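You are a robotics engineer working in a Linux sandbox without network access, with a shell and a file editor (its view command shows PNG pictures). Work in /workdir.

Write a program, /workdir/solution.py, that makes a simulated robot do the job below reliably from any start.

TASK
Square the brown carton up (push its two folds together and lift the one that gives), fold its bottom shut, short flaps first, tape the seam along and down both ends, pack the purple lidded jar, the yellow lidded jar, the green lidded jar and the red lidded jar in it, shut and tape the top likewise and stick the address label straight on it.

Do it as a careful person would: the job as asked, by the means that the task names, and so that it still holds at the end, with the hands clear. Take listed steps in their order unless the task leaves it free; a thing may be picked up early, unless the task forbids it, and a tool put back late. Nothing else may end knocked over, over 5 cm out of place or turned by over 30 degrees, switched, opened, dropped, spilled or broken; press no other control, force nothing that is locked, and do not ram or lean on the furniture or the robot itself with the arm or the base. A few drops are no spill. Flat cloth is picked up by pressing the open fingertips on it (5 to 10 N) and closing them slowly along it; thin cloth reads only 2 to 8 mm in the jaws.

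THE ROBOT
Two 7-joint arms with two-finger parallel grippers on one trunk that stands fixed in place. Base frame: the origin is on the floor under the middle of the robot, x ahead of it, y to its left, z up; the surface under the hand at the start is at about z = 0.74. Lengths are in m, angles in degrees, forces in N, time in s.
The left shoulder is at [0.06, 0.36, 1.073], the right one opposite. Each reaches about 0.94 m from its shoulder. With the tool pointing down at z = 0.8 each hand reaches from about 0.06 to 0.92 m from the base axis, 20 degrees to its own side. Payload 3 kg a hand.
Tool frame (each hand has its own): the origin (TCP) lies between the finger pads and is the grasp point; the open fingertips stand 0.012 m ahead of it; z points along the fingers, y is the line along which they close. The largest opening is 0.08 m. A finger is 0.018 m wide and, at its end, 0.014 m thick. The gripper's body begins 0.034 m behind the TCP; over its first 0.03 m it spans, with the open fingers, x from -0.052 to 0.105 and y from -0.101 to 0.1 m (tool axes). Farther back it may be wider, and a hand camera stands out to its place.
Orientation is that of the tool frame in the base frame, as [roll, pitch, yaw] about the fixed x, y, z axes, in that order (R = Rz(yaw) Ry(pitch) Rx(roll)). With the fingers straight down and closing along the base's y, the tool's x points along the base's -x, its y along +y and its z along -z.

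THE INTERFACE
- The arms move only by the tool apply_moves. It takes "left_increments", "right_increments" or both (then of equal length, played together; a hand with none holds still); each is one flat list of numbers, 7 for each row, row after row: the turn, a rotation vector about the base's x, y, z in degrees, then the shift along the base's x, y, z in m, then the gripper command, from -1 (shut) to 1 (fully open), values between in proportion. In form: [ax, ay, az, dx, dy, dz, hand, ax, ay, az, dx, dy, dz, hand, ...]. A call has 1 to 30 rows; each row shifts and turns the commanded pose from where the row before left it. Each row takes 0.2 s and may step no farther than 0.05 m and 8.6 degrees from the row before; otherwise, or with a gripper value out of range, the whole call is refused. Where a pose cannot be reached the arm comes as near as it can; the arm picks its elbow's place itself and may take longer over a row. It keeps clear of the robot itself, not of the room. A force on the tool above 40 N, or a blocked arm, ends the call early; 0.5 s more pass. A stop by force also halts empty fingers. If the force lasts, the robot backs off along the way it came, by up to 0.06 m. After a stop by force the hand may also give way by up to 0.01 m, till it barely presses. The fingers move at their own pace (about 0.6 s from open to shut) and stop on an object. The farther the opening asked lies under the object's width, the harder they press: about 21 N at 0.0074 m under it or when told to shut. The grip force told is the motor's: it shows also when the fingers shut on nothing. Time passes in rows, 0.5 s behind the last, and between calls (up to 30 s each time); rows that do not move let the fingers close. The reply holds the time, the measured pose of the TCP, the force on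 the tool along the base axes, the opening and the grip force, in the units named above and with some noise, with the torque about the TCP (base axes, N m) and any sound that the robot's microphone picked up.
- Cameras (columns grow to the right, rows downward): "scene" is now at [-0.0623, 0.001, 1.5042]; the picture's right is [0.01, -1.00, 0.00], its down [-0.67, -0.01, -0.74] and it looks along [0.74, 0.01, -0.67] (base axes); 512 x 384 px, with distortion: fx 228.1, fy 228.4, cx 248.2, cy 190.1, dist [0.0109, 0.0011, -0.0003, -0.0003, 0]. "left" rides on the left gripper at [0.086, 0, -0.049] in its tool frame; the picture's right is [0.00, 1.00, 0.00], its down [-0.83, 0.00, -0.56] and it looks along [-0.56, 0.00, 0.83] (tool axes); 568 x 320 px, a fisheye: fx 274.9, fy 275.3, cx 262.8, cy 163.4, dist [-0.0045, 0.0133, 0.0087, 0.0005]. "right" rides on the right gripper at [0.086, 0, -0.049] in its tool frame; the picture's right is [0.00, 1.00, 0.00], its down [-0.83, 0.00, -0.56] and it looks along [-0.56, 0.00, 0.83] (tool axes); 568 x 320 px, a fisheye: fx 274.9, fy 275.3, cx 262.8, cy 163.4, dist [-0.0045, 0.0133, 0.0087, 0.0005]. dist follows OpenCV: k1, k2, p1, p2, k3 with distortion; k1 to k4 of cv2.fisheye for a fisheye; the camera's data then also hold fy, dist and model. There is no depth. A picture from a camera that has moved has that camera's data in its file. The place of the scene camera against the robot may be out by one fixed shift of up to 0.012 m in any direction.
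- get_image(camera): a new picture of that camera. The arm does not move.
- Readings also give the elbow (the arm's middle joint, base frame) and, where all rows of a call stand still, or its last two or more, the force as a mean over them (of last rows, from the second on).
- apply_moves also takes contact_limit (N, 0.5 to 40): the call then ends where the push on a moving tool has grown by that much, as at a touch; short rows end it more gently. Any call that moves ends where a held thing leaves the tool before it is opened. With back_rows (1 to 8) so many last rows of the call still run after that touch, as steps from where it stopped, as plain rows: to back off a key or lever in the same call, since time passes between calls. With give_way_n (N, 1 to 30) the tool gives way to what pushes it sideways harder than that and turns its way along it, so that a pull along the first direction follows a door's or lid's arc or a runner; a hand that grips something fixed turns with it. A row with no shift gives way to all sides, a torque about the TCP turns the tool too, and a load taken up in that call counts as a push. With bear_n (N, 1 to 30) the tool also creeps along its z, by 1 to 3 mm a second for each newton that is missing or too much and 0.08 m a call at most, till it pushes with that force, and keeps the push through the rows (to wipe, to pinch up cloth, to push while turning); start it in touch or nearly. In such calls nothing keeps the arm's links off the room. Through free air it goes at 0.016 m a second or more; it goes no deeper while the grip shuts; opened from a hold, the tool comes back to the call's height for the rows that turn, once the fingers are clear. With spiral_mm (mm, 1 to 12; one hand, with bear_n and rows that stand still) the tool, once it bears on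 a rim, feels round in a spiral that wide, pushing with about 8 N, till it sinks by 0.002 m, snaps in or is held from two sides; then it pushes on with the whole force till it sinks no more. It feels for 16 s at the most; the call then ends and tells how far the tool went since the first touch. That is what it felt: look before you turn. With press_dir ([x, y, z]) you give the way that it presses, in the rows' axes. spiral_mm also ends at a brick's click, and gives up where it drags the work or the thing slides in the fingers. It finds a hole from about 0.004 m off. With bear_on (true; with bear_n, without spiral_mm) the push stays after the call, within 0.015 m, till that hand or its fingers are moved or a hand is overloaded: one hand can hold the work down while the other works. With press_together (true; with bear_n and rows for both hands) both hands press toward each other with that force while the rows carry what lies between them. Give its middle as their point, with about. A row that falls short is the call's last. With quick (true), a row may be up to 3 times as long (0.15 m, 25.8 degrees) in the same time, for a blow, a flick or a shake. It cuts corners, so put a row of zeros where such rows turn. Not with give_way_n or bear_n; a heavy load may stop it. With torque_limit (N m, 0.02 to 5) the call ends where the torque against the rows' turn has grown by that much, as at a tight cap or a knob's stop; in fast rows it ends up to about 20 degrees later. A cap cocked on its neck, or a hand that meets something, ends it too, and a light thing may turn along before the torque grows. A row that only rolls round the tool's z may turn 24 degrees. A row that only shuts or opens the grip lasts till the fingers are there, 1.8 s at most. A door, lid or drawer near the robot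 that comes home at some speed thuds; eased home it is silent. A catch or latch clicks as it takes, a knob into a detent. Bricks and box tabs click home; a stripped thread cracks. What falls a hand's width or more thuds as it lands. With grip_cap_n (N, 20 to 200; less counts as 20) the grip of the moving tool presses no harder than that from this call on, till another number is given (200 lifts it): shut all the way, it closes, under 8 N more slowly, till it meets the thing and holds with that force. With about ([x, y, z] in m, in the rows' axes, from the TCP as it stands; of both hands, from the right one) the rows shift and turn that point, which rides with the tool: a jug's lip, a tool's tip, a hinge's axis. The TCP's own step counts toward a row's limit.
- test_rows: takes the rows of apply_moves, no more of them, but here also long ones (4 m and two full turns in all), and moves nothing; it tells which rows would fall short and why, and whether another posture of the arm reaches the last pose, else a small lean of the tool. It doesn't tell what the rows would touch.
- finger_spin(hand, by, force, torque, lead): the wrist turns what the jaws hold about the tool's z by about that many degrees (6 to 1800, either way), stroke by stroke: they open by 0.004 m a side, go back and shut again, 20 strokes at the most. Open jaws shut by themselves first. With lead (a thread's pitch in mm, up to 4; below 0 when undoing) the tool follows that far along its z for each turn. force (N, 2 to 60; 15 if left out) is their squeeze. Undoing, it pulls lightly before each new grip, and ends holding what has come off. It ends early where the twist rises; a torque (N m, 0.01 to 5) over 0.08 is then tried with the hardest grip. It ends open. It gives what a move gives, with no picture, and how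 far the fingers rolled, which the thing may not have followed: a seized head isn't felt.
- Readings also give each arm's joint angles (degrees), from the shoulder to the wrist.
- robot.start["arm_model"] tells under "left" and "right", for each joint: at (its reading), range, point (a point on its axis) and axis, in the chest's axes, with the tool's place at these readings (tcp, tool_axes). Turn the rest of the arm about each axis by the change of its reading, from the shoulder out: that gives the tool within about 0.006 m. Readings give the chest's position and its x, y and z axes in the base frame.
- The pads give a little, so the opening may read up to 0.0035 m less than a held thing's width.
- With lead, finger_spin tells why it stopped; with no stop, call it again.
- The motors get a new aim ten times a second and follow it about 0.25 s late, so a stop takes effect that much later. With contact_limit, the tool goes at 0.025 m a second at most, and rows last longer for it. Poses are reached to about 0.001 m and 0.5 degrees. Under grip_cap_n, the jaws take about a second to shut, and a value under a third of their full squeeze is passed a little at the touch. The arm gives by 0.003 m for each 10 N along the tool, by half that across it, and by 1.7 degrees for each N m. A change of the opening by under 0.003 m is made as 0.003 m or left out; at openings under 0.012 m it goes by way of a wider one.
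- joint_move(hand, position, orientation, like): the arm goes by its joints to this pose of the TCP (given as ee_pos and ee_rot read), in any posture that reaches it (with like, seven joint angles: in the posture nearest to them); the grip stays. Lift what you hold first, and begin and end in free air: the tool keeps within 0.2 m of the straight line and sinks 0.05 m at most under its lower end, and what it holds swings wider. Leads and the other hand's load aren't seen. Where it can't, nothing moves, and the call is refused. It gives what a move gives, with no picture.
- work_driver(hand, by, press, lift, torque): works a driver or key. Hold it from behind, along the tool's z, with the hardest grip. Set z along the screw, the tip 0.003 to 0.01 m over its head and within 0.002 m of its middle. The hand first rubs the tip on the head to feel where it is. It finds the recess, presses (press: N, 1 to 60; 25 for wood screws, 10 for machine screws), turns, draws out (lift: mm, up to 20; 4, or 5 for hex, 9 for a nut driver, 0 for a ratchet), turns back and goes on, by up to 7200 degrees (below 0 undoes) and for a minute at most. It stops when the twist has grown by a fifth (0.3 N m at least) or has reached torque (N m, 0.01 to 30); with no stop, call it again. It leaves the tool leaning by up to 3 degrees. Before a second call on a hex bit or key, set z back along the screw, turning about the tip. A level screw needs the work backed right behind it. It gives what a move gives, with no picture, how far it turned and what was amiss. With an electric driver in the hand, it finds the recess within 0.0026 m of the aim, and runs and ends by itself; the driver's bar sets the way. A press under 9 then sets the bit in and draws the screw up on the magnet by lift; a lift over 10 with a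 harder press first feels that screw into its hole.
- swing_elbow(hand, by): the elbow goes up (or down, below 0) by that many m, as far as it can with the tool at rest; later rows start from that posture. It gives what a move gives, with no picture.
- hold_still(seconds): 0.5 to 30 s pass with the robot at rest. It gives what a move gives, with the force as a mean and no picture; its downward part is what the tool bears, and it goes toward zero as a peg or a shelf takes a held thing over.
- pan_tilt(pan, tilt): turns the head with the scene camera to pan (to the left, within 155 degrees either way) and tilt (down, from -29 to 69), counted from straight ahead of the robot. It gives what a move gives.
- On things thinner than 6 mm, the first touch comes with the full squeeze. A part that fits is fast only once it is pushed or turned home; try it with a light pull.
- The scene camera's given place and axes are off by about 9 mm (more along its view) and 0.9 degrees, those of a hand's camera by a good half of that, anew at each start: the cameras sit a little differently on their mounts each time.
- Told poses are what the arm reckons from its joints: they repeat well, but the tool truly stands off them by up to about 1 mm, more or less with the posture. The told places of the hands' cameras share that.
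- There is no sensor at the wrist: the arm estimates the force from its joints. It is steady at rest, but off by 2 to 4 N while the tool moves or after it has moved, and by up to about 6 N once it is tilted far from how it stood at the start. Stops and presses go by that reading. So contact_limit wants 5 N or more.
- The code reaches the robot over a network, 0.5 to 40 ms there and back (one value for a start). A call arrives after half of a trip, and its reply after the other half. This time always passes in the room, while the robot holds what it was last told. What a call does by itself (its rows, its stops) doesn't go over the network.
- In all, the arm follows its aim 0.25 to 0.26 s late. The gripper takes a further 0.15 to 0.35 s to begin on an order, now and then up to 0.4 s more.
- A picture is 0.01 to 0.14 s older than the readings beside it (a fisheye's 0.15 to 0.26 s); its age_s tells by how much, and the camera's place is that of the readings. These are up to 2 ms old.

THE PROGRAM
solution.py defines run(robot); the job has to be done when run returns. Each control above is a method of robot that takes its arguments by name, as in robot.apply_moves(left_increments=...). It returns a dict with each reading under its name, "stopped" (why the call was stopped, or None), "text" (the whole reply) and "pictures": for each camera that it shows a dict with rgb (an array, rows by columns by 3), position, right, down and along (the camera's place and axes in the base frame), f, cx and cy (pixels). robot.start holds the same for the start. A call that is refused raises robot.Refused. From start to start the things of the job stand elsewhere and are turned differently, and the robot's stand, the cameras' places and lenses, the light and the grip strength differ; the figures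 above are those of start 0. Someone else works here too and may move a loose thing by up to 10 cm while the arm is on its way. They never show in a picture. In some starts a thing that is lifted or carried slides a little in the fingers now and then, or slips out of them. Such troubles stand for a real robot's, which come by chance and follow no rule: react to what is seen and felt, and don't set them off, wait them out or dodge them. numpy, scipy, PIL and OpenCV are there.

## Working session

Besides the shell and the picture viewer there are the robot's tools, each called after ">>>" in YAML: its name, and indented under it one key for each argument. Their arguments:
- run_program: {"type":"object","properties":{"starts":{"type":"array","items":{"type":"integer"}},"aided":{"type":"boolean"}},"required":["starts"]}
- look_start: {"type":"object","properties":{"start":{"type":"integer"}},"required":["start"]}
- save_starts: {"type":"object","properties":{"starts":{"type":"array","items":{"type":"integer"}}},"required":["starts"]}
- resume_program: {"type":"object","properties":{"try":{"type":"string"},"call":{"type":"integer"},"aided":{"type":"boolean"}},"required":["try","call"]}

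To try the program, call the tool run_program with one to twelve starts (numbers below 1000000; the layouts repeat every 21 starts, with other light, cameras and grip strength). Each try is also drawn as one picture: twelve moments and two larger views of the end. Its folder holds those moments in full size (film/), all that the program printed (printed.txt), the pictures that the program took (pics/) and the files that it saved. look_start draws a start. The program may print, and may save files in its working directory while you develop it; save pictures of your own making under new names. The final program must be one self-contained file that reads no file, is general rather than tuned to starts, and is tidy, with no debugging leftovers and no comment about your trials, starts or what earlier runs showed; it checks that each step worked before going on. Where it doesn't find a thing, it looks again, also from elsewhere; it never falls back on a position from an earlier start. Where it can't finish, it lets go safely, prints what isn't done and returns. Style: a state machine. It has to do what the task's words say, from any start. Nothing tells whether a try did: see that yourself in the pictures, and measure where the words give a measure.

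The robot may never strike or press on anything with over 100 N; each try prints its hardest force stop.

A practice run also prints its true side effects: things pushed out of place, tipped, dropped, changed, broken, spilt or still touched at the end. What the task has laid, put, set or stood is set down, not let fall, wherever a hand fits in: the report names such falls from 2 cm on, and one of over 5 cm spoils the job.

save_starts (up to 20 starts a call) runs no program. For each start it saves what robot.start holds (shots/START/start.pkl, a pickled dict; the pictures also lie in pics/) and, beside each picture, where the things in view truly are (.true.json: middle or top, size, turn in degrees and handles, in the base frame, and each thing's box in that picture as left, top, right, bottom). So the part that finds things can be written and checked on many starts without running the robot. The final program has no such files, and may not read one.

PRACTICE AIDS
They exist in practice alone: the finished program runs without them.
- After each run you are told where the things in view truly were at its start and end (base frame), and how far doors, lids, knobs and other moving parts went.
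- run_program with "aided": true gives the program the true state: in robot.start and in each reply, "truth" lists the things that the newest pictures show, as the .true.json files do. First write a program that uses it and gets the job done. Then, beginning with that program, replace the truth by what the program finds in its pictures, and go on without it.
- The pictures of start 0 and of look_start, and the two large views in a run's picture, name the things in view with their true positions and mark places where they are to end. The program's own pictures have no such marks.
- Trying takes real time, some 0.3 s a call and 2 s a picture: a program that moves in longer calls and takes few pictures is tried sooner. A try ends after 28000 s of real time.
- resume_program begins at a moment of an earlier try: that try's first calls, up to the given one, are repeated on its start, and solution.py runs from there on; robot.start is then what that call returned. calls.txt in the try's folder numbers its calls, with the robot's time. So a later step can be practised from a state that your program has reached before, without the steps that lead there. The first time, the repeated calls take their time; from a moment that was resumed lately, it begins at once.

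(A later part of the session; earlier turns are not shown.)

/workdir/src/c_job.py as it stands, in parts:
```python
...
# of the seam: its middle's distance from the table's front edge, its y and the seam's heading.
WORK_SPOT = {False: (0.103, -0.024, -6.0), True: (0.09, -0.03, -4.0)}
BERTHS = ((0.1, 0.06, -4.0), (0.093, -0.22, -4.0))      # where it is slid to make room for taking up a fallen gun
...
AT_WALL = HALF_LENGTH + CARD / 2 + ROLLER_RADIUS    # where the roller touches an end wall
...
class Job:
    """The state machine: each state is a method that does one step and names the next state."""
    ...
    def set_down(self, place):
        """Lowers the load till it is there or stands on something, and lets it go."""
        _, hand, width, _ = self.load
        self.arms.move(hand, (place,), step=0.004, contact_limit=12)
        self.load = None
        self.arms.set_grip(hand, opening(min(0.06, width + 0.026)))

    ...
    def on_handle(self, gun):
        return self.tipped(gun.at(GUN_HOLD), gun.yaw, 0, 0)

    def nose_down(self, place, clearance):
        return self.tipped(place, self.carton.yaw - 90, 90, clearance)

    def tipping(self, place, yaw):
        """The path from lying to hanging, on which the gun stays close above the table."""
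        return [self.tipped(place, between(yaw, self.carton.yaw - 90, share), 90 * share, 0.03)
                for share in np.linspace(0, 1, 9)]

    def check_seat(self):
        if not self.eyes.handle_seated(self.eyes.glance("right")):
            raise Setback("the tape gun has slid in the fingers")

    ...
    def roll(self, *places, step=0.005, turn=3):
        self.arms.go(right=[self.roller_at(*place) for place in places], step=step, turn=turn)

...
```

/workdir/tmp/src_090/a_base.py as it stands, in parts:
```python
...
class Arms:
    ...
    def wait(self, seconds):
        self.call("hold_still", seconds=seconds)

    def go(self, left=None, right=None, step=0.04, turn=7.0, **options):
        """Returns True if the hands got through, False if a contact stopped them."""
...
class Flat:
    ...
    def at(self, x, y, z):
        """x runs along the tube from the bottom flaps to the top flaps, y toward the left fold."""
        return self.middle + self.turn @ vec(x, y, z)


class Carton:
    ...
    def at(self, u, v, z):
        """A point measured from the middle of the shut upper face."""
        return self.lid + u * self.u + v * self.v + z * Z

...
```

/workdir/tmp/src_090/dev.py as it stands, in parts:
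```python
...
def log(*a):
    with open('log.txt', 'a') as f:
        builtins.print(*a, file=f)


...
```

>>> run_program:
  starts: [4,8,11,1,65,64]
  aided: true

```text
start 4: the program ran to its end; ended at 934 s after 500 calls; force stops 0; side effects: none; picture: runs/091_start4/film.png
truly, at the start (base frame, m): purple lidded jar middle [0.756, 0.294, 0.782], turned -98.0 degrees; brown carton inside top [0.667, 0.041, 0.813], turned -99.0 degrees; yellow lidded jar middle [0.756, 0.204, 0.782], turned -80.0 degrees; green lidded jar middle [0.842, 0.293, 0.782], turned -85.0 degrees; red lidded jar middle [0.842, 0.203, 0.782], turned -102.0 degrees; address label middle [0.828, -0.273, 0.815], turned -88.0 degrees; brown carton back bottom flap middle [0.604, -0.091, 0.751], turned to 0.0 degrees (shut 90.0, open 0.0); brown carton back wall middle [0.69, -0.104, 0.751], turned to 178.0 degrees (shut 90.0, open 0.0); brown carton back top flap middle [0.775, -0.118, 0.751], turned to 0.0 degrees (shut 90.0, open 0.0); brown carton front bottom flap middle [0.626, 0.047, 0.742], turned to 0.0 degrees (shut 90.0, open 0.0); brown carton left bottom flap middle [0.634, 0.071, 0.748], turned to 0.0 degrees (shut 90.0, open 0.0); brown carton left wall middle [0.715, 0.059, 0.748], turned to 2.0 degrees (shut 90.0, open 0.0); label feeder middle [0.854, -0.272, 0.777], turned -88.0 degrees; brown carton front top flap middle [0.797, 0.02, 0.742], turned to 0.0 degrees (shut 90.0, open 0.0); brown carton left top flap middle [0.797, 0.046, 0.748], turned to 0.0 degrees (shut 90.0, open 0.0); red tape gun middle [0.75, -0.452, 0.769], turned 12.0 degrees
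truly, at the end (base frame, m): brown carton middle [0.632, -0.104, 0.792], turned 171.0 degrees; address label middle [0.635, -0.059, 0.845], turned -99.0 degrees; brown carton front top flap middle [0.638, -0.069, 0.843], turned to 90.3 degrees (shut 90.0, open 0.0); brown carton right top flap middle [0.581, -0.022, 0.839], turned to 89.9 degrees (shut 90.0, open 0.0); brown carton right wall middle [0.545, -0.018, 0.792], turned to 87.6 degrees (shut 90.0, open 0.0); brown carton back top flap middle [0.644, 0.003, 0.843], turned to 90.2 degrees (shut 90.0, open 0.0); brown carton left top flap middle [0.701, -0.044, 0.839], turned to 89.9 degrees (shut 90.0, open 0.0); brown carton back wall middle [0.649, 0.038, 0.792], turned to 92.4 degrees (shut 90.0, open 0.0); red tape gun middle [0.758, -0.449, 0.769], turned 11.0 degrees; parcel board middle [0.799, 0.249, 0.745], turned -90.0 degrees; brown carton left wall middle [0.737, -0.048, 0.792], turned to 87.6 degrees (shut 90.0, open 0.0); label feeder middle [0.854, -0.272, 0.777], turned -88.0 degrees
truly, parts that move: brown carton back bottom flap turns from 90 (shut) to 0 (open) degrees: 0 at the start, -89.1 to 90.5 on the way, 90 at the end; brown carton back wall turns from 90 (shut) to 0 (open) degrees: 178 at the start, 47 to 178 on the way, 92.4 at the end; brown carton back top flap turns from 90 (shut) to 0 (open) degrees: 0 at the start, -118.5 to 90.5 on the way, 90.2 at the end; brown carton front bottom flap turns from 90 (shut) to 0 (open) degrees: 0 at the start, -88.6 to 90.3 on the way, 90 at the end; brown carton left bottom flap turns from 90 (shut) to 0 (open) degrees: 0 at the start, 0 to 104.5 on the way, 89.7 at the end; brown carton left wall turns from 90 (shut) to 0 (open) degrees: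 2 at the start, 2 to 89.3 on the way, 87.6 at the end; brown carton front top flap turns from 90 (shut) to 0 (open) degrees: 0 at the start, -119.1 to 90.3 on the way, 90.3 at the end; brown carton left top flap turns from 90 (shut) to 0 (open) degrees: 0 at the start, -102.1 to 99 on the way, 89.9 at the end

start 8: the program ran to its end; ended at 1082 s after 576 calls; force stops 0; side effects: none; picture: runs/091_start8/film.png
truly, at the start (base frame, m): brown carton middle [0.711, 0.019, 0.742], turned -85.0 degrees; purple lidded jar middle [0.76, 0.311, 0.782], turned -96.0 degrees; brown carton inside top [0.666, 0.015, 0.813], turned -85.0 degrees; yellow lidded jar middle [0.764, 0.221, 0.782], turned -78.0 degrees; green lidded jar middle [0.846, 0.314, 0.782], turned -83.0 degrees; red lidded jar middle [0.85, 0.224, 0.782], turned -100.0 degrees; address label middle [0.836, -0.275, 0.815], turned -99.0 degrees; brown carton back bottom flap middle [0.636, -0.127, 0.751], turned to 0.0 degrees (shut 90.0, open 0.0); brown carton front bottom flap middle [0.625, 0.012, 0.742], turned to 0.0 degrees (shut 90.0, open 0.0); brown carton left bottom flap middle [0.627, 0.037, 0.748], turned to 0.0 degrees (shut 90.0, open 0.0); brown carton back wall middle [0.722, -0.121, 0.751], turned to 178.0 degrees (shut 90.0, open 0.0); brown carton left wall middle [0.709, 0.044, 0.748], turned to 2.0 degrees (shut 90.0, open 0.0); brown carton back top flap middle [0.808, -0.114, 0.751], turned to 0.0 degrees (shut 90.0, open 0.0); brown carton front top flap middle [0.797, 0.026, 0.742], turned to 0.0 degrees (shut 90.0, open 0.0); brown carton left top flap middle [0.791, 0.05, 0.748], turned to 0.0 degrees (shut 90.0, open 0.0); label feeder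 middle [0.861, -0.279, 0.777], turned -99.0 degrees
truly, at the end (base frame, m): brown carton middle [0.631, -0.103, 0.792], turned 172.0 degrees; address label middle [0.633, -0.061, 0.845], turned -98.0 degrees; brown carton front top flap middle [0.636, -0.068, 0.843], turned to 90.3 degrees (shut 90.0, open 0.0); brown carton right top flap middle [0.577, -0.022, 0.839], turned to 89.9 degrees (shut 90.0, open 0.0); brown carton right wall middle [0.542, -0.018, 0.792], turned to 87.9 degrees (shut 90.0, open 0.0); brown carton back top flap middle [0.64, 0.005, 0.843], turned to 90.2 degrees (shut 90.0, open 0.0); brown carton left top flap middle [0.698, -0.041, 0.839], turned to 89.9 degrees (shut 90.0, open 0.0); brown carton back wall middle [0.645, 0.04, 0.792], turned to 92.1 degrees (shut 90.0, open 0.0); red tape gun middle [0.763, -0.45, 0.769], turned 14.0 degrees; brown carton left wall middle [0.734, -0.044, 0.792], turned to 87.9 degrees (shut 90.0, open 0.0); parcel board middle [0.805, 0.267, 0.745], turned -88.0 degrees
truly, parts that move: brown carton back bottom flap turns from 90 (shut) to 0 (open) degrees: 0 at the start, -89.1 to 90.3 on the way, 90 at the end; brown carton front bottom flap turns from 90 (shut) to 0 (open) degrees: 0 at the start, -89 to 90.3 on the way, 90 at the end; brown carton left bottom flap turns from 90 (shut) to 0 (open) degrees: 0 at the start, 0 to 103.9 on the way, 89.7 at the end; brown carton back wall turns from 90 (shut) to 0 (open) degrees: 178 at the start, 48 to 178 on the way, 92.1 at the end; brown carton left wall turns from 90 (shut) to 0 (open) degrees: 2 at the start, 2 to 89.4 on the way, 87.9 at the end; brown carton back top flap turns from 90 (shut) to 0 (open) degrees: 0 at the start, -117.5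 to 90.6 on the way, 90.2 at the end; brown carton front top flap turns from 90 (shut) to 0 (open) degrees: 0 at the start, -117.7 to 90.3 on the way, 90.3 at the end; brown carton left top flap turns from 90 (shut) to 0 (open) degrees: 0 at the start, -101.1 to 101.7 on the way, 89.9 at the end
Setback in carry_gun: the tape gun has slid in the fingers

start 11: the program ran to its end; ended at 925 s after 499 calls; force stops 0; side effects: none; picture: runs/091_start11/film.png
truly, at the start (base frame, m): brown carton middle [0.742, 0.018, 0.742], turned -88.0 degrees; purple lidded jar middle [0.761, 0.285, 0.782], turned -100.0 degrees; brown carton inside top [0.697, 0.016, 0.813], turned -88.0 degrees; yellow lidded jar middle [0.757, 0.195, 0.782], turned -82.0 degrees; green lidded jar middle [0.846, 0.282, 0.782], turned -87.0 degrees; red lidded jar middle [0.843, 0.192, 0.782], turned -104.0 degrees; address label middle [0.822, -0.276, 0.815], turned -92.0 degrees; brown carton back bottom flap middle [0.661, -0.125, 0.751], turned to 0.0 degrees (shut 90.0, open 0.0); brown carton back wall middle [0.747, -0.122, 0.751], turned to 178.0 degrees (shut 90.0, open 0.0); label feeder middle [0.848, -0.277, 0.777], turned -92.0 degrees; brown carton front bottom flap middle [0.655, 0.014, 0.742], turned to 0.0 degrees (shut 90.0, open 0.0); brown carton back top flap middle [0.834, -0.118, 0.751], turned to 0.0 degrees (shut 90.0, open 0.0); brown carton left bottom flap middle [0.658, 0.04, 0.748], turned to 0.0 degrees (shut 90.0, open 0.0); red tape gun middle [0.756, -0.464, 0.769], turned 3.0 degrees; brown carton left wall middle [0.741, 0.043, 0.748], turned to 2.0 degrees (shut 90.0, open 0.0)
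truly, at the end (base frame, m): brown carton middle [0.631, -0.107, 0.792], turned 173.0 degrees; address label middle [0.634, -0.064, 0.845], turned -97.0 degrees; brown carton front top flap middle [0.636, -0.071, 0.843], turned to 90.3 degrees (shut 90.0, open 0.0); brown carton right top flap middle [0.577, -0.026, 0.839], turned to 89.9 degrees (shut 90.0, open 0.0); brown carton right wall middle [0.542, -0.023, 0.792], turned to 87.7 degrees (shut 90.0, open 0.0); brown carton left top flap middle [0.698, -0.044, 0.839], turned to 89.9 degrees (shut 90.0, open 0.0); brown carton back top flap middle [0.64, 0.001, 0.843], turned to 90.2 degrees (shut 90.0, open 0.0); brown carton back wall middle [0.644, 0.036, 0.792], turned to 92.3 degrees (shut 90.0, open 0.0); brown carton left wall middle [0.734, -0.047, 0.792], turned to 87.7 degrees (shut 90.0, open 0.0); red tape gun middle [0.761, -0.466, 0.769], turned 1.0 degrees; parcel board middle [0.802, 0.238, 0.745], turned -92.0 degrees; label feeder middle [0.847, -0.277, 0.777], turned -92.0 degrees
truly, parts that move: brown carton back bottom flap turns from 90 (shut) to 0 (open) degrees: 0 at the start, -89.2 to 90.5 on the way, 90 at the end; brown carton back wall turns from 90 (shut) to 0 (open) degrees: 178 at the start, 46 to 178 on the way, 92.3 at the end; brown carton front bottom flap turns from 90 (shut) to 0 (open) degrees: 0 at the start, -88.2 to 90.3 on the way, 90 at the end; brown carton back top flap turns from 90 (shut) to 0 (open) degrees: 0 at the start, -117.9 to 90.5 on the way, 90.2 at the end; brown carton left bottom flap turns from 90 (shut) to 0 (open) degrees: 0 at the start, 0 to 104.2 on the way, 89.7 at the end; brown carton left wall turns from 90 (shut) to 0 (open) degrees: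 2 at the start, 2 to 90.5 on the way, 87.7 at the end; brown carton right bottom flap turns from 90 (shut) to 0 (open) degrees: -0 at the start, -0 to 99.2 on the way, 89.7 at the end; brown carton left top flap turns from 90 (shut) to 0 (open) degrees: 0 at the start, -101.3 to 100 on the way, 89.9 at the end

start 1: the program ran to its end; ended at 938 s after 502 calls; force stops 0; side effects: none; picture: runs/091_start1/film.png
truly, at the start (base frame, m): brown carton middle [0.724, 0.006, 0.742], turned -105.0 degrees; purple lidded jar middle [0.762, 0.29, 0.782], turned -98.0 degrees; brown carton inside top [0.681, 0.017, 0.813], turned -105.0 degrees; yellow lidded jar middle [0.762, 0.2, 0.782], turned -80.0 degrees; green lidded jar middle [0.848, 0.29, 0.782], turned -85.0 degrees; red lidded jar middle [0.848, 0.2, 0.782], turned -102.0 degrees; address label middle [0.849, -0.3, 0.815], turned -83.0 degrees; brown carton right bottom flap middle [0.602, -0.133, 0.744], turned to -0.0 degrees (shut 90.0, open 0.0); brown carton back bottom flap middle [0.605, -0.108, 0.751], turned to 0.0 degrees (shut 90.0, open 0.0); brown carton back wall middle [0.688, -0.13, 0.751], turned to 178.0 degrees (shut 90.0, open 0.0); brown carton back top flap middle [0.772, -0.152, 0.751], turned to 0.0 degrees (shut 90.0, open 0.0); brown carton front bottom flap middle [0.64, 0.028, 0.742], turned to 0.0 degrees (shut 90.0, open 0.0); brown carton left bottom flap middle [0.65, 0.051, 0.748], turned to 0.0 degrees (shut 90.0, open 0.0); brown carton left wall middle [0.73, 0.03, 0.748], turned to 2.0 degrees (shut 90.0, open 0.0); red tape gun middle [0.746, -0.44, 0.769], turned 14.0 degrees; brown carton front top flap middle [0.807, -0.016, 0.742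], turned to 0.0 degrees (shut 90.0, open 0.0)
truly, at the end (base frame, m): brown carton middle [0.632, -0.103, 0.792], turned 172.0 degrees; address label middle [0.633, -0.059, 0.845], turned -99.0 degrees; brown carton front top flap middle [0.637, -0.068, 0.843], turned to 90.3 degrees (shut 90.0, open 0.0); brown carton right top flap middle [0.579, -0.021, 0.839], turned to 89.9 degrees (shut 90.0, open 0.0); brown carton right wall middle [0.543, -0.017, 0.792], turned to 87.5 degrees (shut 90.0, open 0.0); brown carton back top flap middle [0.642, 0.005, 0.843], turned to 90.2 degrees (shut 90.0, open 0.0); brown carton left top flap middle [0.7, -0.042, 0.839], turned to 89.9 degrees (shut 90.0, open 0.0); brown carton back wall middle [0.647, 0.04, 0.792], turned to 92.5 degrees (shut 90.0, open 0.0); red tape gun middle [0.753, -0.443, 0.769], turned 14.0 degrees; brown carton left wall middle [0.735, -0.046, 0.792], turned to 87.5 degrees (shut 90.0, open 0.0); parcel board middle [0.805, 0.245, 0.745], turned -90.0 degrees
truly, parts that move: brown carton right bottom flap turns from 90 (shut) to 0 (open) degrees: -0 at the start, -0 to 100.4 on the way, 89.7 at the end; brown carton back bottom flap turns from 90 (shut) to 0 (open) degrees: 0 at the start, -88.1 to 90.5 on the way, 90 at the end; brown carton back wall turns from 90 (shut) to 0 (open) degrees: 178 at the start, 46.6 to 178 on the way, 92.5 at the end; brown carton back top flap turns from 90 (shut) to 0 (open) degrees: 0 at the start, -117.8 to 90.5 on the way, 90.2 at the end; brown carton front bottom flap turns from 90 (shut) to 0 (open) degrees: 0 at the start, -88.9 to 90.3 on the way, 90 at the end; brown carton left bottom flap turns from 90 (shut) to 0 (open) degrees: 0 at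 the start, 0 to 102.9 on the way, 89.7 at the end; brown carton left wall turns from 90 (shut) to 0 (open) degrees: 2 at the start, 2 to 89.9 on the way, 87.5 at the end; brown carton front top flap turns from 90 (shut) to 0 (open) degrees: 0 at the start, -119.6 to 90.3 on the way, 90.3 at the end

start 65: the program ran to its end; ended at 915 s after 501 calls; force stops 0; side effects: none; picture: runs/091_start65/film.png
truly, at the start (base frame, m): brown carton middle [0.735, 0.008, 0.742], turned -83.0 degrees; purple lidded jar middle [0.752, 0.287, 0.782], turned -87.0 degrees; brown carton inside top [0.691, 0.003, 0.813], turned -83.0 degrees; yellow lidded jar middle [0.769, 0.199, 0.782], turned -69.0 degrees; green lidded jar middle [0.836, 0.303, 0.782], turned -74.0 degrees; red lidded jar middle [0.854, 0.215, 0.782], turned -91.0 degrees; address label middle [0.851, -0.284, 0.815], turned -87.0 degrees; brown carton back bottom flap middle [0.665, -0.141, 0.751], turned to 0.0 degrees (shut 90.0, open 0.0); brown carton back wall middle [0.751, -0.131, 0.751], turned to 178.0 degrees (shut 90.0, open 0.0); brown carton front bottom flap middle [0.649, -0.002, 0.742], turned to 0.0 degrees (shut 90.0, open 0.0); brown carton left bottom flap middle [0.65, 0.024, 0.748], turned to 0.0 degrees (shut 90.0, open 0.0); parcel board middle [0.803, 0.251, 0.745], turned -79.0 degrees; brown carton left wall middle [0.732, 0.033, 0.748], turned to 2.0 degrees (shut 90.0, open 0.0); brown carton back top flap middle [0.837, -0.121, 0.751], turned to 0.0 degrees (shut 90.0, open 0.0); brown carton front top flap middle [0.821, 0.018, 0.742], turned to 0.0 degrees (shut 90.0, open 0.0); brown carton left top flap middle [0.814, 0.043, 0.748], turned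 to 0.0 degrees (shut 90.0, open 0.0)
truly, at the end (base frame, m): brown carton middle [0.635, -0.104, 0.792], turned 173.0 degrees; address label middle [0.638, -0.059, 0.845], turned -97.0 degrees; brown carton front top flap middle [0.639, -0.069, 0.843], turned to 90.3 degrees (shut 90.0, open 0.0); brown carton right top flap middle [0.581, -0.024, 0.839], turned to 89.9 degrees (shut 90.0, open 0.0); brown carton right wall middle [0.546, -0.02, 0.792], turned to 88.3 degrees (shut 90.0, open 0.0); brown carton back top flap middle [0.645, 0.003, 0.843], turned to 90.2 degrees (shut 90.0, open 0.0); brown carton left top flap middle [0.703, -0.041, 0.839], turned to 89.9 degrees (shut 90.0, open 0.0); brown carton back wall middle [0.649, 0.039, 0.792], turned to 91.7 degrees (shut 90.0, open 0.0); red tape gun middle [0.744, -0.429, 0.769], turned 11.0 degrees; parcel board middle [0.803, 0.251, 0.745], turned -79.0 degrees; brown carton left wall middle [0.738, -0.045, 0.792], turned to 88.3 degrees (shut 90.0, open 0.0)
truly, parts that move: brown carton back bottom flap turns from 90 (shut) to 0 (open) degrees: 0 at the start, -88.4 to 90.6 on the way, 90 at the end; brown carton back wall turns from 90 (shut) to 0 (open) degrees: 178 at the start, 46.4 to 178 on the way, 91.7 at the end; brown carton front bottom flap turns from 90 (shut) to 0 (open) degrees: 0 at the start, -88.1 to 90.3 on the way, 90 at the end; brown carton left bottom flap turns from 90 (shut) to 0 (open) degrees: 0 at the start, 0 to 103.1 on the way, 89.7 at the end; brown carton left wall turns from 90 (shut) to 0 (open) degrees: 2 at the start, 2 to 89.9 on the way, 88.3 at the end; brown carton back top flap turns from 90 (shut) to 0 (open) degrees: 0 at the start, -118.6 to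 90.6 on the way, 90.2 at the end; brown carton front top flap turns from 90 (shut) to 0 (open) degrees: 0 at the start, -117.4 to 90.3 on the way, 90.3 at the end; brown carton left top flap turns from 90 (shut) to 0 (open) degrees: 0 at the start, -100.6 to 99.5 on the way, 89.9 at the end

start 64: the program ran to its end; ended at 1063 s after 567 calls; force stops 0; side effects: none; picture: runs/091_start64/film.png
truly, at the start (base frame, m): brown carton middle [0.724, 0.006, 0.742], turned -105.0 degrees; purple lidded jar middle [0.762, 0.29, 0.782], turned -98.0 degrees; brown carton inside top [0.681, 0.017, 0.813], turned -105.0 degrees; yellow lidded jar middle [0.762, 0.2, 0.782], turned -80.0 degrees; green lidded jar middle [0.848, 0.29, 0.782], turned -85.0 degrees; red lidded jar middle [0.848, 0.2, 0.782], turned -102.0 degrees; address label middle [0.849, -0.3, 0.815], turned -83.0 degrees; brown carton back bottom flap middle [0.605, -0.108, 0.751], turned to 0.0 degrees (shut 90.0, open 0.0); brown carton right bottom flap middle [0.602, -0.133, 0.744], turned to -0.0 degrees (shut 90.0, open 0.0); brown carton back wall middle [0.688, -0.13, 0.751], turned to 178.0 degrees (shut 90.0, open 0.0); brown carton front bottom flap middle [0.64, 0.028, 0.742], turned to 0.0 degrees (shut 90.0, open 0.0); brown carton left bottom flap middle [0.65, 0.051, 0.748], turned to 0.0 degrees (shut 90.0, open 0.0); brown carton back top flap middle [0.772, -0.152, 0.751], turned to 0.0 degrees (shut 90.0, open 0.0); brown carton left wall middle [0.73, 0.03, 0.748], turned to 2.0 degrees (shut 90.0, open 0.0); brown carton front top flap middle [0.807, -0.016, 0.742], turned to 0.0 degrees (shut 90.0, open 0.0); brown carton left top flap middle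 [0.81, 0.009, 0.748], turned to 0.0 degrees (shut 90.0, open 0.0)
truly, at the end (base frame, m): brown carton middle [0.633, -0.104, 0.792], turned 173.0 degrees; address label middle [0.634, -0.06, 0.845], turned -97.0 degrees; brown carton front top flap middle [0.638, -0.068, 0.843], turned to 90.3 degrees (shut 90.0, open 0.0); brown carton right top flap middle [0.579, -0.023, 0.839], turned to 89.9 degrees (shut 90.0, open 0.0); brown carton right wall middle [0.544, -0.02, 0.792], turned to 87.9 degrees (shut 90.0, open 0.0); brown carton back top flap middle [0.642, 0.004, 0.843], turned to 90.2 degrees (shut 90.0, open 0.0); brown carton left top flap middle [0.7, -0.041, 0.839], turned to 89.9 degrees (shut 90.0, open 0.0); brown carton back wall middle [0.646, 0.039, 0.792], turned to 92.1 degrees (shut 90.0, open 0.0); red tape gun middle [0.752, -0.444, 0.769], turned 14.0 degrees; brown carton left wall middle [0.736, -0.044, 0.792], turned to 87.9 degrees (shut 90.0, open 0.0); parcel board middle [0.805, 0.245, 0.745], turned -90.0 degrees
truly, parts that move: brown carton back bottom flap turns from 90 (shut) to 0 (open) degrees: 0 at the start, -88.8 to 90.6 on the way, 90 at the end; brown carton right bottom flap turns from 90 (shut) to 0 (open) degrees: -0 at the start, -0 to 101.8 on the way, 89.7 at the end; brown carton back wall turns from 90 (shut) to 0 (open) degrees: 178 at the start, 47.3 to 178 on the way, 92.1 at the end; brown carton front bottom flap turns from 90 (shut) to 0 (open) degrees: 0 at the start, -89.6 to 90.3 on the way, 90 at the end; brown carton left bottom flap turns from 90 (shut) to 0 (open) degrees: 0 at the start, 0 to 103.6 on the way, 89.7 at the end; brown carton back top flap turns from 90 (shut) to 0 (open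) degrees: 0 at the start, -118.3 to 90.6 on the way, 90.2 at the end; brown carton left wall turns from 90 (shut) to 0 (open) degrees: 2 at the start, 2 to 89 on the way, 87.9 at the end; brown carton front top flap turns from 90 (shut) to 0 (open) degrees: 0 at the start, -118.4 to 90.3 on the way, 90.3 at the end
Setback in take_gun: stopped in row 10 (right hand): the held thing left the tool; the commanded pose is now the measured one
```

```bash
cd /workdir; cp -r src tmp/src_091; for s in 4 8 11; do echo "-- $s"; grep -E "carry_gun:" runs/091_start$s/log.txt | cut -c1-150; done; grep -h "NEAR" runs/091_*/log.txt | grep -oE "^[0-9]+ t[0-9]+ [a-z_]+|\[[a-z]+ [lr]\.[a-z-]+ [0-9]+\]" | awk '/^[0-9]/{st=$3; next} {gsub(/[][]/,""); k=st" "$1" "$2; if(!(k in m)||$3<m[k])m[k]=$3} END{for(k in m)print k, m[k]}' | sort; grep -h " q\[" runs/091_start4/log.txt | grep -oE "^[0-9]+ t[0-9]+ [a-z_]+:[0-9]+|q\[[-0-9,]+\]" | paste -s | cut -c1-2500
```

```text
-- 4
148 t273 carry_gun:1452 |R [694,-201,971] F[1.0,0.1,-4.8] g22.1
150 t274 carry_gun:1452 |R [727,-155,971] F[0.2,-0.6,-4.8] g22.1
152 t275 carry_gun:1452 |R [805,-162,970] F[0.7,-0.1,-4.5] g22.1
154 t277 carry_gun:1452 |R [813,-50,971] F[1.5,-0.2,-3.4] g22.1
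409 t749 carry_gun:1452 |R [666,-199,972] F[0.3,-0.1,-4.0] g22.1
411 t750 carry_gun:1452 |R [704,-157,971] F[1.2,-1.2,-4.0] g22.1
413 t752 carry_gun:1452 |R [781,-168,972] F[0.5,0.1,-5.0] g22.1
415 t754 carry_gun:1452 |R [798,-58,971] F[0.9,-0.5,-4.3] g22.1
-- 8
148 t270 carry_gun:1452 |R [691,-203,971] F[-2.7,-3.1,-4.3] g22.0
150 t271 carry_gun:1452 |R [725,-157,972] F[-2.1,-3.6,2.0] g22.0
225 t426 carry_gun:1452 |R [680,-202,971] F[-0.7,-2.7,-3.7] g22.0
227 t427 carry_gun:1452 |R [715,-157,972] F[-1.7,-3.1,-3.4] g22.0
229 t428 carry_gun:1452 |R [793,-165,971] F[-2.4,-2.1,-3.8] g22.0
231 t430 carry_gun:1452 |R [804,-54,971] F[-2.3,-3.2,-4.5] g22.0
486 t894 carry_gun:1452 |R [666,-200,971] F[-1.5,-3.6,-3.3] g22.0
488 t896 carry_gun:1452 |R [702,-156,971] F[-3.6,-2.6,-4.9] g22.0
490 t897 carry_gun:1452 |R [780,-166,971] F[-3.2,-2.1,-3.8] g22.0
492 t899 carry_gun:1452 |R [794,-56,972] F[-1.5,-2.8,-3.9] g22.0
-- 11
148 t270 carry_gun:1452 |R [695,-199,971] F[0.2,-4.7,-4.1] g22.1
150 t272 carry_gun:1452 |R [727,-153,971] F[-0.5,-4.3,-3.5] g22.1
152 t273 carry_gun:1452 |R [805,-157,971] F[-1.3,-3.8,-5.0] g22.1
154 t275 carry_gun:1452 |R [811,-47,971] F[0.2,-5.3,-3.7] g22.1
409 t740 carry_gun:1452 |R [668,-200,971] F[-0.3,-5.0,-3.9] g22.1
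411 t741 carry_gun:1452 |R [704,-156,972] F[0.2,-3.7,-3.4] g22.1
413 t743 carry_gun:1452 |R [781,-166,972] F[-1.0,-3.0,-4.2] g22.1
415 t745 carry_gun:1452 |R [795,-56,972] F[-0.8,-4.5,-3.8] g22.1
fold_long hands r.box-box 16
fold_one hands l.box-box 11
fold_one hands r.box-box 15
lay_label hands l.box-body 11
lay_label hands r.body-box 12
press_down hands l.box-body 11
press_flaps hands l.box-box 14
press_flaps hands r.box-box 15
put_jar green l.body 8
put_jar green l.stalk 10
put_jar purple l.body 9
put_jar red l.body 9
put_jar red l.stalk 11
put_jar yellow l.body 9
square_up table l.body 7
tape_seam hands l.box-body 9
through table l.stalk 9
through table r.stalk 9
through yellow l.body 0
172 t312 roll:1464	q[13,-4,25,166,147,74,-73]	173 t313 roll:1464	q[13,-3,25,165,146,74,-73]	174 t314 roll:1464	q[12,-2,25,164,146,74,-73]	175 t314 roll:1464	q[12,-2,24,164,145,74,-72]	176 t316 roll:1464	q[12,1,24,164,144,75,-74]	177 t316 roll:1464	q[12,1,24,164,144,75,-74]	178 t317 roll:1464	q[12,4,24,163,144,76,-76]	179 t318 roll:1464	q[11,7,23,162,143,77,-78]	284 t520 put_jar:1773	q[46,29,-15,102,9,51,110]	285 t522 put_jar:1775	q[45,36,-14,102,12,43,108]	286 t523 put_jar:1776	q[45,38,-13,102,12,41,108]	287 t525 set_down:1075	q[44,40,-12,102,13,40,107]	288 t527 set_down:1077	q[45,40,-13,102,12,40,108]	289 t528 put_jar:1779	q[46,35,-14,103,11,44,108]	433 t788 roll:1464	q[11,17,31,160,156,80,-90]	434 t789 roll:1464	q[11,17,31,160,155,80,-90]	435 t790 roll:1464	q[10,18,30,159,155,80,-89]	436 t791 roll:1464	q[10,18,30,159,154,79,-89]	437 t792 roll:1464	q[10,20,29,158,153,80,-90]
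```

View /workdir/runs/091_start8/film.png

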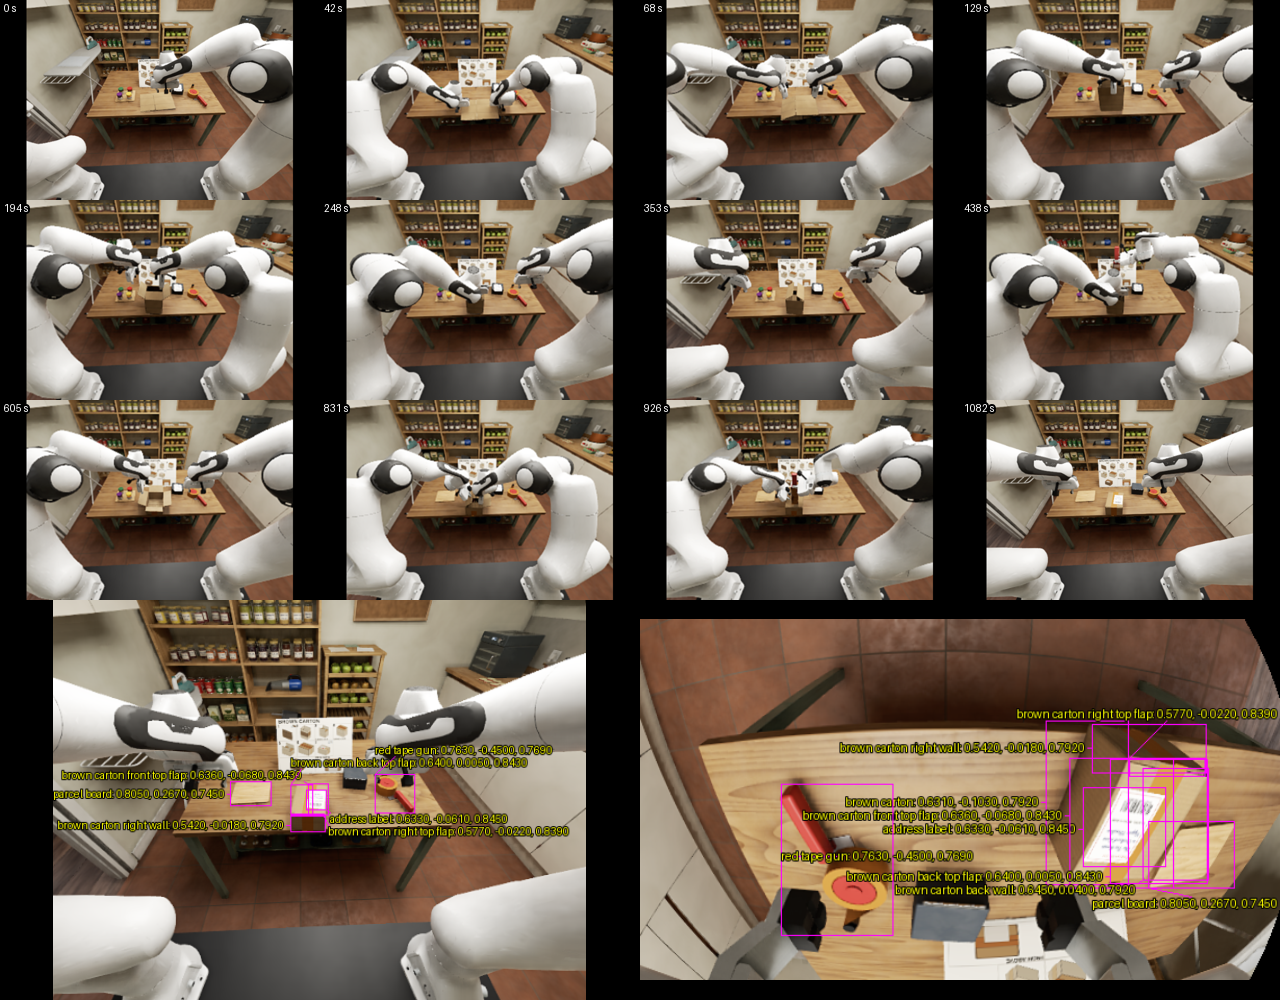

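```bash
cd /workdir; grep -H "through.*yellow" runs/091_*/log.txt | cut -c1-230; echo; awk '/== turn_over/{on=1} /== take_stock/{on=0} on' runs/091_start11/log.txt | cut -c1-230; for s in 11 4 1; do grep -E "JAR (yellow|purple)" runs/091_start$s/log.txt | head -3; done; echo; awk '/SETBACK/{on=1} /== hold_shut/{on=0} on' runs/091_start8/log.txt | cut -c1-170 | grep -v "find:\|withdraw:"
```

```text
runs/091_start1/log.txt:214 t386 through:1693 |L [649,57,825] F[1.7,13.7,-1.9] g80.0 |R [637,-117,824] F[0.1,-8.8,-1.7] g80.0 NEAR [yellow l.body 10]
runs/091_start1/log.txt:215 t387 through:1693 |L [649,57,812] F[0.7,12.5,2.5] g80.0 |R [638,-117,812] F[-2.6,-8.8,6.4] g80.0 NEAR [yellow l.body 11]
runs/091_start1/log.txt:216 t389 through:1693 |L [649,67,810] F[2.0,2.3,-3.2] g80.0 |R [635,-127,810] F[0.4,2.2,-4.5] g80.0 T[0.65,0.1,0.03] NEAR [yellow l.body 0]
runs/091_start1/log.txt:217 t391 through:1693 |L [655,158,969] F[4.0,2.1,-3.2] g80.0 |R [629,-218,970] F[1.1,3.2,-2.4] g80.0 NEAR [yellow l.body 3]
runs/091_start11/log.txt:213 t379 through:1693 |L [649,58,825] F[3.0,14.4,0.2] g80.0 |R [635,-117,824] F[-3.2,-13.9,0.8] g80.0 NEAR [yellow l.body 4]
runs/091_start11/log.txt:214 t381 through:1693 |L [649,57,812] F[0.9,16.4,6.3] g80.0 |R [636,-117,812] F[-6.0,-14.9,7.4] g80.0 NEAR [yellow l.body 4]
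runs/091_start11/log.txt:215 t382 through:1693 |L [648,67,810] F[0.4,3.3,-0.8] g80.0 |R [634,-127,809] F[-1.6,-1.9,-0.4] g80.0 NEAR [yellow l.body 0]
runs/091_start11/log.txt:216 t384 through:1693 |L [654,158,969] F[1.1,2.0,-1.7] g80.0 |R [628,-219,969] F[0.1,-4.2,-0.6] g80.0 NEAR [yellow l.body 0]
runs/091_start4/log.txt:215 t388 through:1693 |L [649,67,810] F[0.0,2.5,-3.3] g79.9 T[-0.51,-0.05,-0.17] |R [635,-127,810] F[1.4,1.4,0.6] g79.9 NEAR [yellow l.body 0]
runs/091_start4/log.txt:216 t390 through:1693 |L [656,158,969] F[-1.1,2.2,-1.6] g79.9 |R [629,-218,970] F[-0.8,-1.0,-1.2] g79.9 NEAR [yellow l.body 4]
runs/091_start64/log.txt:281 t517 through:1693 |L [648,57,824] F[2.3,9.6,4.0] g79.6 T[0.67,0.14,-0.15] |R [636,-116,824] F[-1.0,-11.8,1.2] g80.1 NEAR [yellow l.body 10]
runs/091_start64/log.txt:282 t518 through:1693 |L [648,57,812] F[2.0,9.0,9.9] g79.6 |R [636,-116,812] F[-1.8,-11.8,8.4] g80.1 NEAR [yellow l.body 11]
runs/091_start64/log.txt:283 t520 through:1693 |L [649,68,810] F[0.7,-1.0,5.3] g79.6 T[0.59,-0.05,-0.01] |R [634,-126,810] F[0.3,-0.4,1.5] g80.1 NEAR [yellow l.body 0]
runs/091_start64/log.txt:284 t522 through:1693 |L [655,159,970] F[0.5,-0.6,3.0] g79.6 |R [628,-218,970] F[0.0,-0.1,0.0] g80.1 NEAR [yellow l.body 3]
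runs/091_start65/log.txt:213 t373 through:1693 |L [649,57,825] F[0.7,10.7,-0.6] g79.9 |R [636,-117,824] F[-1.6,-11.4,0.5] g79.9 NEAR [yellow l.body 6]
runs/091_start65/log.txt:214 t374 through:1693 |L [649,57,812] F[0.6,11.6,6.9] g79.9 |R [636,-116,812] F[-3.0,-10.4,7.7] g79.9 T[0.26,0.54,0.11] NEAR [yellow l.body 7]
runs/091_start65/log.txt:215 t375 through:1693 |L [648,66,810] F[-0.1,-0.1,-0.5] g79.5 |R [634,-127,809] F[-0.4,-0.6,0.1] g79.9 NEAR [yellow l.body 0]
runs/091_start65/log.txt:216 t377 through:1693 |L [654,158,970] F[-0.2,-0.2,-0.8] g79.5 |R [628,-218,969] F[-1.3,-1.1,0.2] g79.9 NEAR [yellow l.body 0]

== turn_over (after call 202)
203 t352 turn_over:1698 |L [634,166,1052] F[1.4,-1.2,-1.1] g80.0
204 t356 turn_over:1699 |L [663,134,970] F[-0.1,3.5,-0.5] g80.0
205 t359 turn_over:1698 |R [617,-233,1053] F[-1.0,-1.2,0.7] g80.0
206 t363 turn_over:1699 |R [648,-203,970] F[-0.2,-3.6,-0.1] g80.0
207 t365 through:1693 |L [660,64,846] F[0.6,4.4,-0.8] g80.0 |R [650,-134,846] F[-2.1,-3.6,0.5] g80.0 NEAR [table r.stalk 9]
208 t366 through:1693 |L [661,53,846] F[2.7,13.8,1.8] g80.0 T[0.1,0.23,-0.57] |R [653,-122,846] F[-1.3,-15.0,0.7] g80.0 NEAR [table l.stalk 9]
209 t368 through:1693 |L [661,53,865] F[2.0,12.0,-0.2] g80.0 |R [653,-122,865] F[-0.8,-14.4,-1.2] g80.0 NEAR [table l.stalk 10]
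210 t369 through:1693 |L [648,57,929] F[0.0,14.6,-0.9] g80.0 |R [637,-117,929] F[0.0,-15.0,-0.8] g80.0
211 t376 through:1693 |L [649,57,930] F[2.9,16.0,0.2] g80.0 |R [636,-116,928] F[-3.6,-14.9,-1.5] g80.0
212 t377 through:1693 |L [649,57,929] F[3.6,14.1,-0.8] g80.0 |R [636,-117,929] F[-4.7,-15.6,-1.0] g80.0
213 t379 through:1693 |L [649,58,825] F[3.0,14.4,0.2] g80.0 |R [635,-117,824] F[-3.2,-13.9,0.8] g80.0 NEAR [yellow l.body 4]
214 t381 through:1693 |L [649,57,812] F[0.9,16.4,6.3] g80.0 |R [636,-117,812] F[-6.0,-14.9,7.4] g80.0 NEAR [yellow l.body 4]
215 t382 through:1693 |L [648,67,810] F[0.4,3.3,-0.8] g80.0 |R [634,-127,809] F[-1.6,-1.9,-0.4] g80.0 NEAR [yellow l.body 0]
216 t384 through:1693 |L [654,158,969] F[1.1,2.0,-1.7] g80.0 |R [628,-219,969] F[0.1,-4.2,-0.6] g80.0 NEAR [yellow l.body 0]
217 t386 turn_over:1711 |L [625,171,1014] F[2.2,1.2,-1.5] g80.0
218 t388 turn_over:1711 |R [597,-227,1014] F[0.2,-2.0,-1.0] g80.0
   JAR purple [760,285,814] score [[0.82,0.67]] ERR [-0.5,0.4,0.0]
   JAR yellow [757,196,814] score [[0.88,0.67]] ERR [0.4,1.1,0.0]
   JAR purple [761,286,814] score [[0.78,0.37]] ERR [-0.3,1.1,0.0]
   JAR purple [755,293,814] score [[0.85,0.68]] ERR [-0.6,-0.9,0.0]
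   JAR yellow [755,204,814] score [[0.86,0.65]] ERR [-0.5,-0.3,0.0]
   JAR purple [756,293,814] score [[0.8,0.37]] ERR [-0.1,-0.7,0.0]
   JAR purple [762,289,814] score [[0.82,0.65]] ERR [-0.4,-1.0,0.0]
   JAR yellow [762,199,814] score [[0.86,0.64]] ERR [0.2,-0.6,0.0]
   JAR purple [762,289,814] score [[0.82,0.39]] ERR [-0.3,-0.7,0.0]

SETBACK carry_gun the tape gun has slid in the fingers
   TRUTH carton[648,-109,861]y-5t90 purple[760,311,782]y-96t0 yellow[764,221,782]y-78t0 green[846,314,782]y-83t0 red[850,224,782]y-100t0 label[836,-275,815]y-99t0 gun[739
== recover (after call 154)
155 t273 recover:1018 |L [598,-33,928] F[-4.5,-1.1,25.3] g78.7 T[0.6,0.19,0.22] |R [725,-157,972] F[-1.6,-3.0,2.8] g22.0
156 t275 recover:1024 |R [725,-157,1091] F[-3.0,-2.3,-3.8] g22.0
== return_gun (after call 156) jut 0.0 hang 0.0
157 t276 return_gun:1550 |R [716,-244,1131] F[-1.5,-3.7,-4.7] g22.0
158 t283 return_gun:1551 |R [672,-496,1074] F[-2.3,-0.7,-2.6] g22.0
159 t284 return_gun:1551 |R [672,-497,1074] F[-1.3,-0.7,-3.1] g22.0
== trail_gun (after call 159)
160 t291 trail_gun:1560 |R [520,-497,881] F[-0.6,-1.7,-3.0] g22.0
161 t294 trail_gun:1560 |R [633,-497,790] F[-3.6,0.7,-2.3] g22.4
162 t295 set_down:1075 |R [633,-496,770] F[-2.1,-1.3,-0.9] g22.0
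163 t297 set_down:1077 |R [632,-496,770] F[-2.9,-1.6,0.6] g47.9
== seize_gun (after call 168)
   GUN [621,-502,769] ypr [0,0,0] score [[0.57]] ERR [0.2,-0.6,0.0,0.1]
   GUN [622,-503,767] ypr [1,-1,1] score [[0.61]] ERR [1.2,-1.1,-1.4,0.5]
   LABEL [835,-275] yaw -8.7 score [[0.81]] ERR [-0.5,0.1,0.3]
   PLAN cost 0.0 neck own 0.0 gap 46 yaw 1 rev 0 z[0.28, 0.01, -0.96] berth [657, -38]
188 t353 seize_gun:1617 |R [594,-493,1049] F[-3.5,-1.1,1.4] g80.2
189 t354 seize_gun:1618 |R [594,-493,1049] F[-2.1,-0.7,0.2] g46.0
190 t367 seize_gun:1619 |R [657,-503,767] F[-3.0,-0.5,0.7] g46.0
191 t368 grasp:1066 |R [657,-503,767] F[-2.8,-0.6,0.2] g22.0
192 t370 grasp:1070 |R [657,-503,796] F[-2.1,-1.2,-4.8] g22.0
== bring_gun (after call 192)
193 t371 bring_gun:1636 |R [657,-503,797] F[-2.1,-1.3,-4.8] g22.0
194 t372 bring_gun:1639 |R [708,-478,797] F[-2.2,-1.0,-4.3] g22.0
195 t373 bring_gun:1642 |R [708,-478,797] F[-2.1,-1.5,-4.2] g22.0
196 t375 set_down:1075 |R [709,-477,769] F[-2.0,0.3,-2.0] g22.0
197 t377 set_down:1077 |R [709,-478,769] F[-2.1,1.2,1.6] g47.9
== seize_gun (after call 201)
   GUN [674,-486,769] ypr [13,0,0] score [[0.58]] ERR [1.0,-1.7,0.0,0.1]
== take_stock (after call 204)
   CARTON [648,-37] yaw -5.9 skew -1.9 [51,52,81,78] score [[0.36]] ERR [-0.7,-1.5,-0.3]
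```

```bash
cd /workdir; cat exp/s7.py; for d in runs/069_*; do grep -hE "SETBACK|SLIP|LOST|slip" $d/log.txt | cut -c1-120 | head -4; done | head -40
```

```text
# fetch the gun again and again (real carton) until it slips; then the real program goes on
LOOP = dict(count=collections.Counter(), over=set())
def looping(self):
    return self.carton.upright not in LOOP['over'] and LOOP['count'][self.carton.upright] <= 22

_far = Job.tape_far_end
def tape_far_end(self):
    up = self.carton.upright
    LOOP['count'][up] += 1
    if not looping(self):
        return _far(self)
    for k in [k for k in self.visits if k[0] in ('take_gun', 'carry_gun', 'tape_far_end', 'return_gun', 'seize_gun')]:
        del self.visits[k]
    self.arms.go(right=self.roller_at(AT_WALL + 0.012, -0.05, 5), step=0.02)
    self.check_seat()
    over = FEEDER_TOP + 0.015 - TABLE
    self.arms.go(right=[self.nose_down(self.carton.at(AT_WALL + 0.055, v, 0), over) for v in (-0.04, -0.15)] + [self.nose_down(self.gun_home.at(GUN_HOLD), over)], step=0.03)
    return 'return_gun'
Job.tape_far_end = tape_far_end

_seize = Job.seize_gun
def seize_gun(self):
    return 'take_gun' if looping(self) else _seize(self)
Job.seize_gun = seize_gun

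def ending(name):
    old = getattr(Job, name)
    def f(self):
        if self.carton is not None and LOOP['count'][self.carton.upright] + (self.gun_astray) > 0 and looping(self):
            LOOP['over'].add(self.carton.upright)
            log('   LOOP OVER after', LOOP['count'][self.carton.upright])
        return old(self)
    setattr(Job, name, f)
ending('recover'); ending('trail_gun')
SETBACK return_gun stopped in row 25 (right hand): the held thing left the tool; the commanded pose is now the measured 
SETBACK return_gun stopped in row 5 (right hand): the held thing left the tool; the commanded pose is now the measured o
SETBACK return_gun stopped in row 14 (right hand): the held thing left the tool; the commanded pose is now the measured 
SETBACK carry_gun the tape gun has slid in the fingers
SETBACK return_gun stopped in row 13 (right hand): the force on the tool passed its limit at 45 N (the readings are from
SETBACK take_gun the right hand fell short of its aim
SETBACK return_gun the right hand fell short of its aim
SETBACK tape_far_end the tape gun has slid in the fingers
SETBACK hold_shut nothing is under the hand
SETBACK take_gun the right hand fell short of its aim
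SETBACK return_gun stopped in row 1 (right hand): the held thing left the tool; the commanded pose is now the measured o
SETBACK take_gun stopped in row 6 (right hand): the held thing left the tool; the commanded pose is now the measured one
SETBACK take_gun stopped in row 4 (right hand): the held thing left the tool; the commanded pose is now the measured one
SETBACK return_gun stopped in row 9 (right hand): the held thing left the tool; the commanded pose is now the measured o
SETBACK carry_gun the tape gun has slid in the fingers
SETBACK return_gun stopped in row 12 (right hand): the held thing left the tool; the commanded pose is now the measured 
SETBACK tape_seam nothing is under the hand
SETBACK take_stock the carton is not to be seen
SETBACK take_stock the carton is not to be seen
SETBACK take_stock the carton is not to be seen
SETBACK tape_far_end the tape gun has slid in the fingers
SETBACK return_gun stopped in row 11 (right hand): the held thing left the tool; the commanded pose is now the measured 
SETBACK tape_seam nothing is under the hand
SETBACK take_stock the carton is not to be seen
SETBACK take_stock the carton is not to be seen
SETBACK take_stock the carton is not to be seen
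```

```bash
cd /workdir; sed -i 's/True: (0.09, -0.03, -4.0)}/True: (0.09, -0.033, -4.0)}/' src/c_job.py; cat > exp/d10.py <<'EOF'
# practice only: fetch the gun again and again (real carton); the real recovery deals with what happens
LOOP = dict(count=0, fails=0, clean=False)
def tape_far_end(self):
    LOOP['count'] += 1
    arms, carton, home = self.arms, self.carton, self.gun_home
    self.check_seat()
    arms.wait(1)
    self.roll((AT_WALL + 0.012, -0.002, 5))
    self.roll((AT_WALL + 0.012, 0.036, 5), step=0.012)
    self.check_seat()
    log('   OUTBOUND OK', LOOP['count'])
    hold, _ = self.on_handle(home)
    arms.go(right=[self.nose_down(carton.at(AT_WALL + 0.05, 0, 0), 0.03)])
    arms.go(right=[self.nose_down(carton.at(AT_WALL + 0.05, -0.112, 0), 0.03)], step=0.03)
    arms.go(right=[self.nose_down(carton.at(u, v, 0), 0.03) for u, v in ((0.07, -0.112), (0.05, -0.16))] + [self.nose_down(hold, 0.03)])
    self.check_seat()
    arms.go(right=self.tipping(hold, home.yaw)[::-1])
    self.set_down(hold)
    arms.go(right=(hold + 0.08 * Z,))
    self.visits.clear()
    return 'take_gun'
Job.tape_far_end = tape_far_end
_step = Job.step
def step(self):
    if self.state == 'take_stock' and not self.gun_astray:
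        if LOOP['fails']:
            log('   RECOVERED')
        LOOP['fails'] = 0
        self.visits.clear()
    if self.state == 'recover':
        LOOP['fails'] += 1
    if LOOP['fails'] > 3 or (LOOP['count'] >= LOOPS and self.state == 'take_gun'):
        log('   DRILL END', self.state, LOOP)
        raise Halt
    return _step(self)
Job.step = step
EOF
echo "LOOPS=20" > exp/s10.py; python3 tools/build.py strict=0 keep=0 x=exp/s10.py,exp/d10.py
```

```text
(no output)
```

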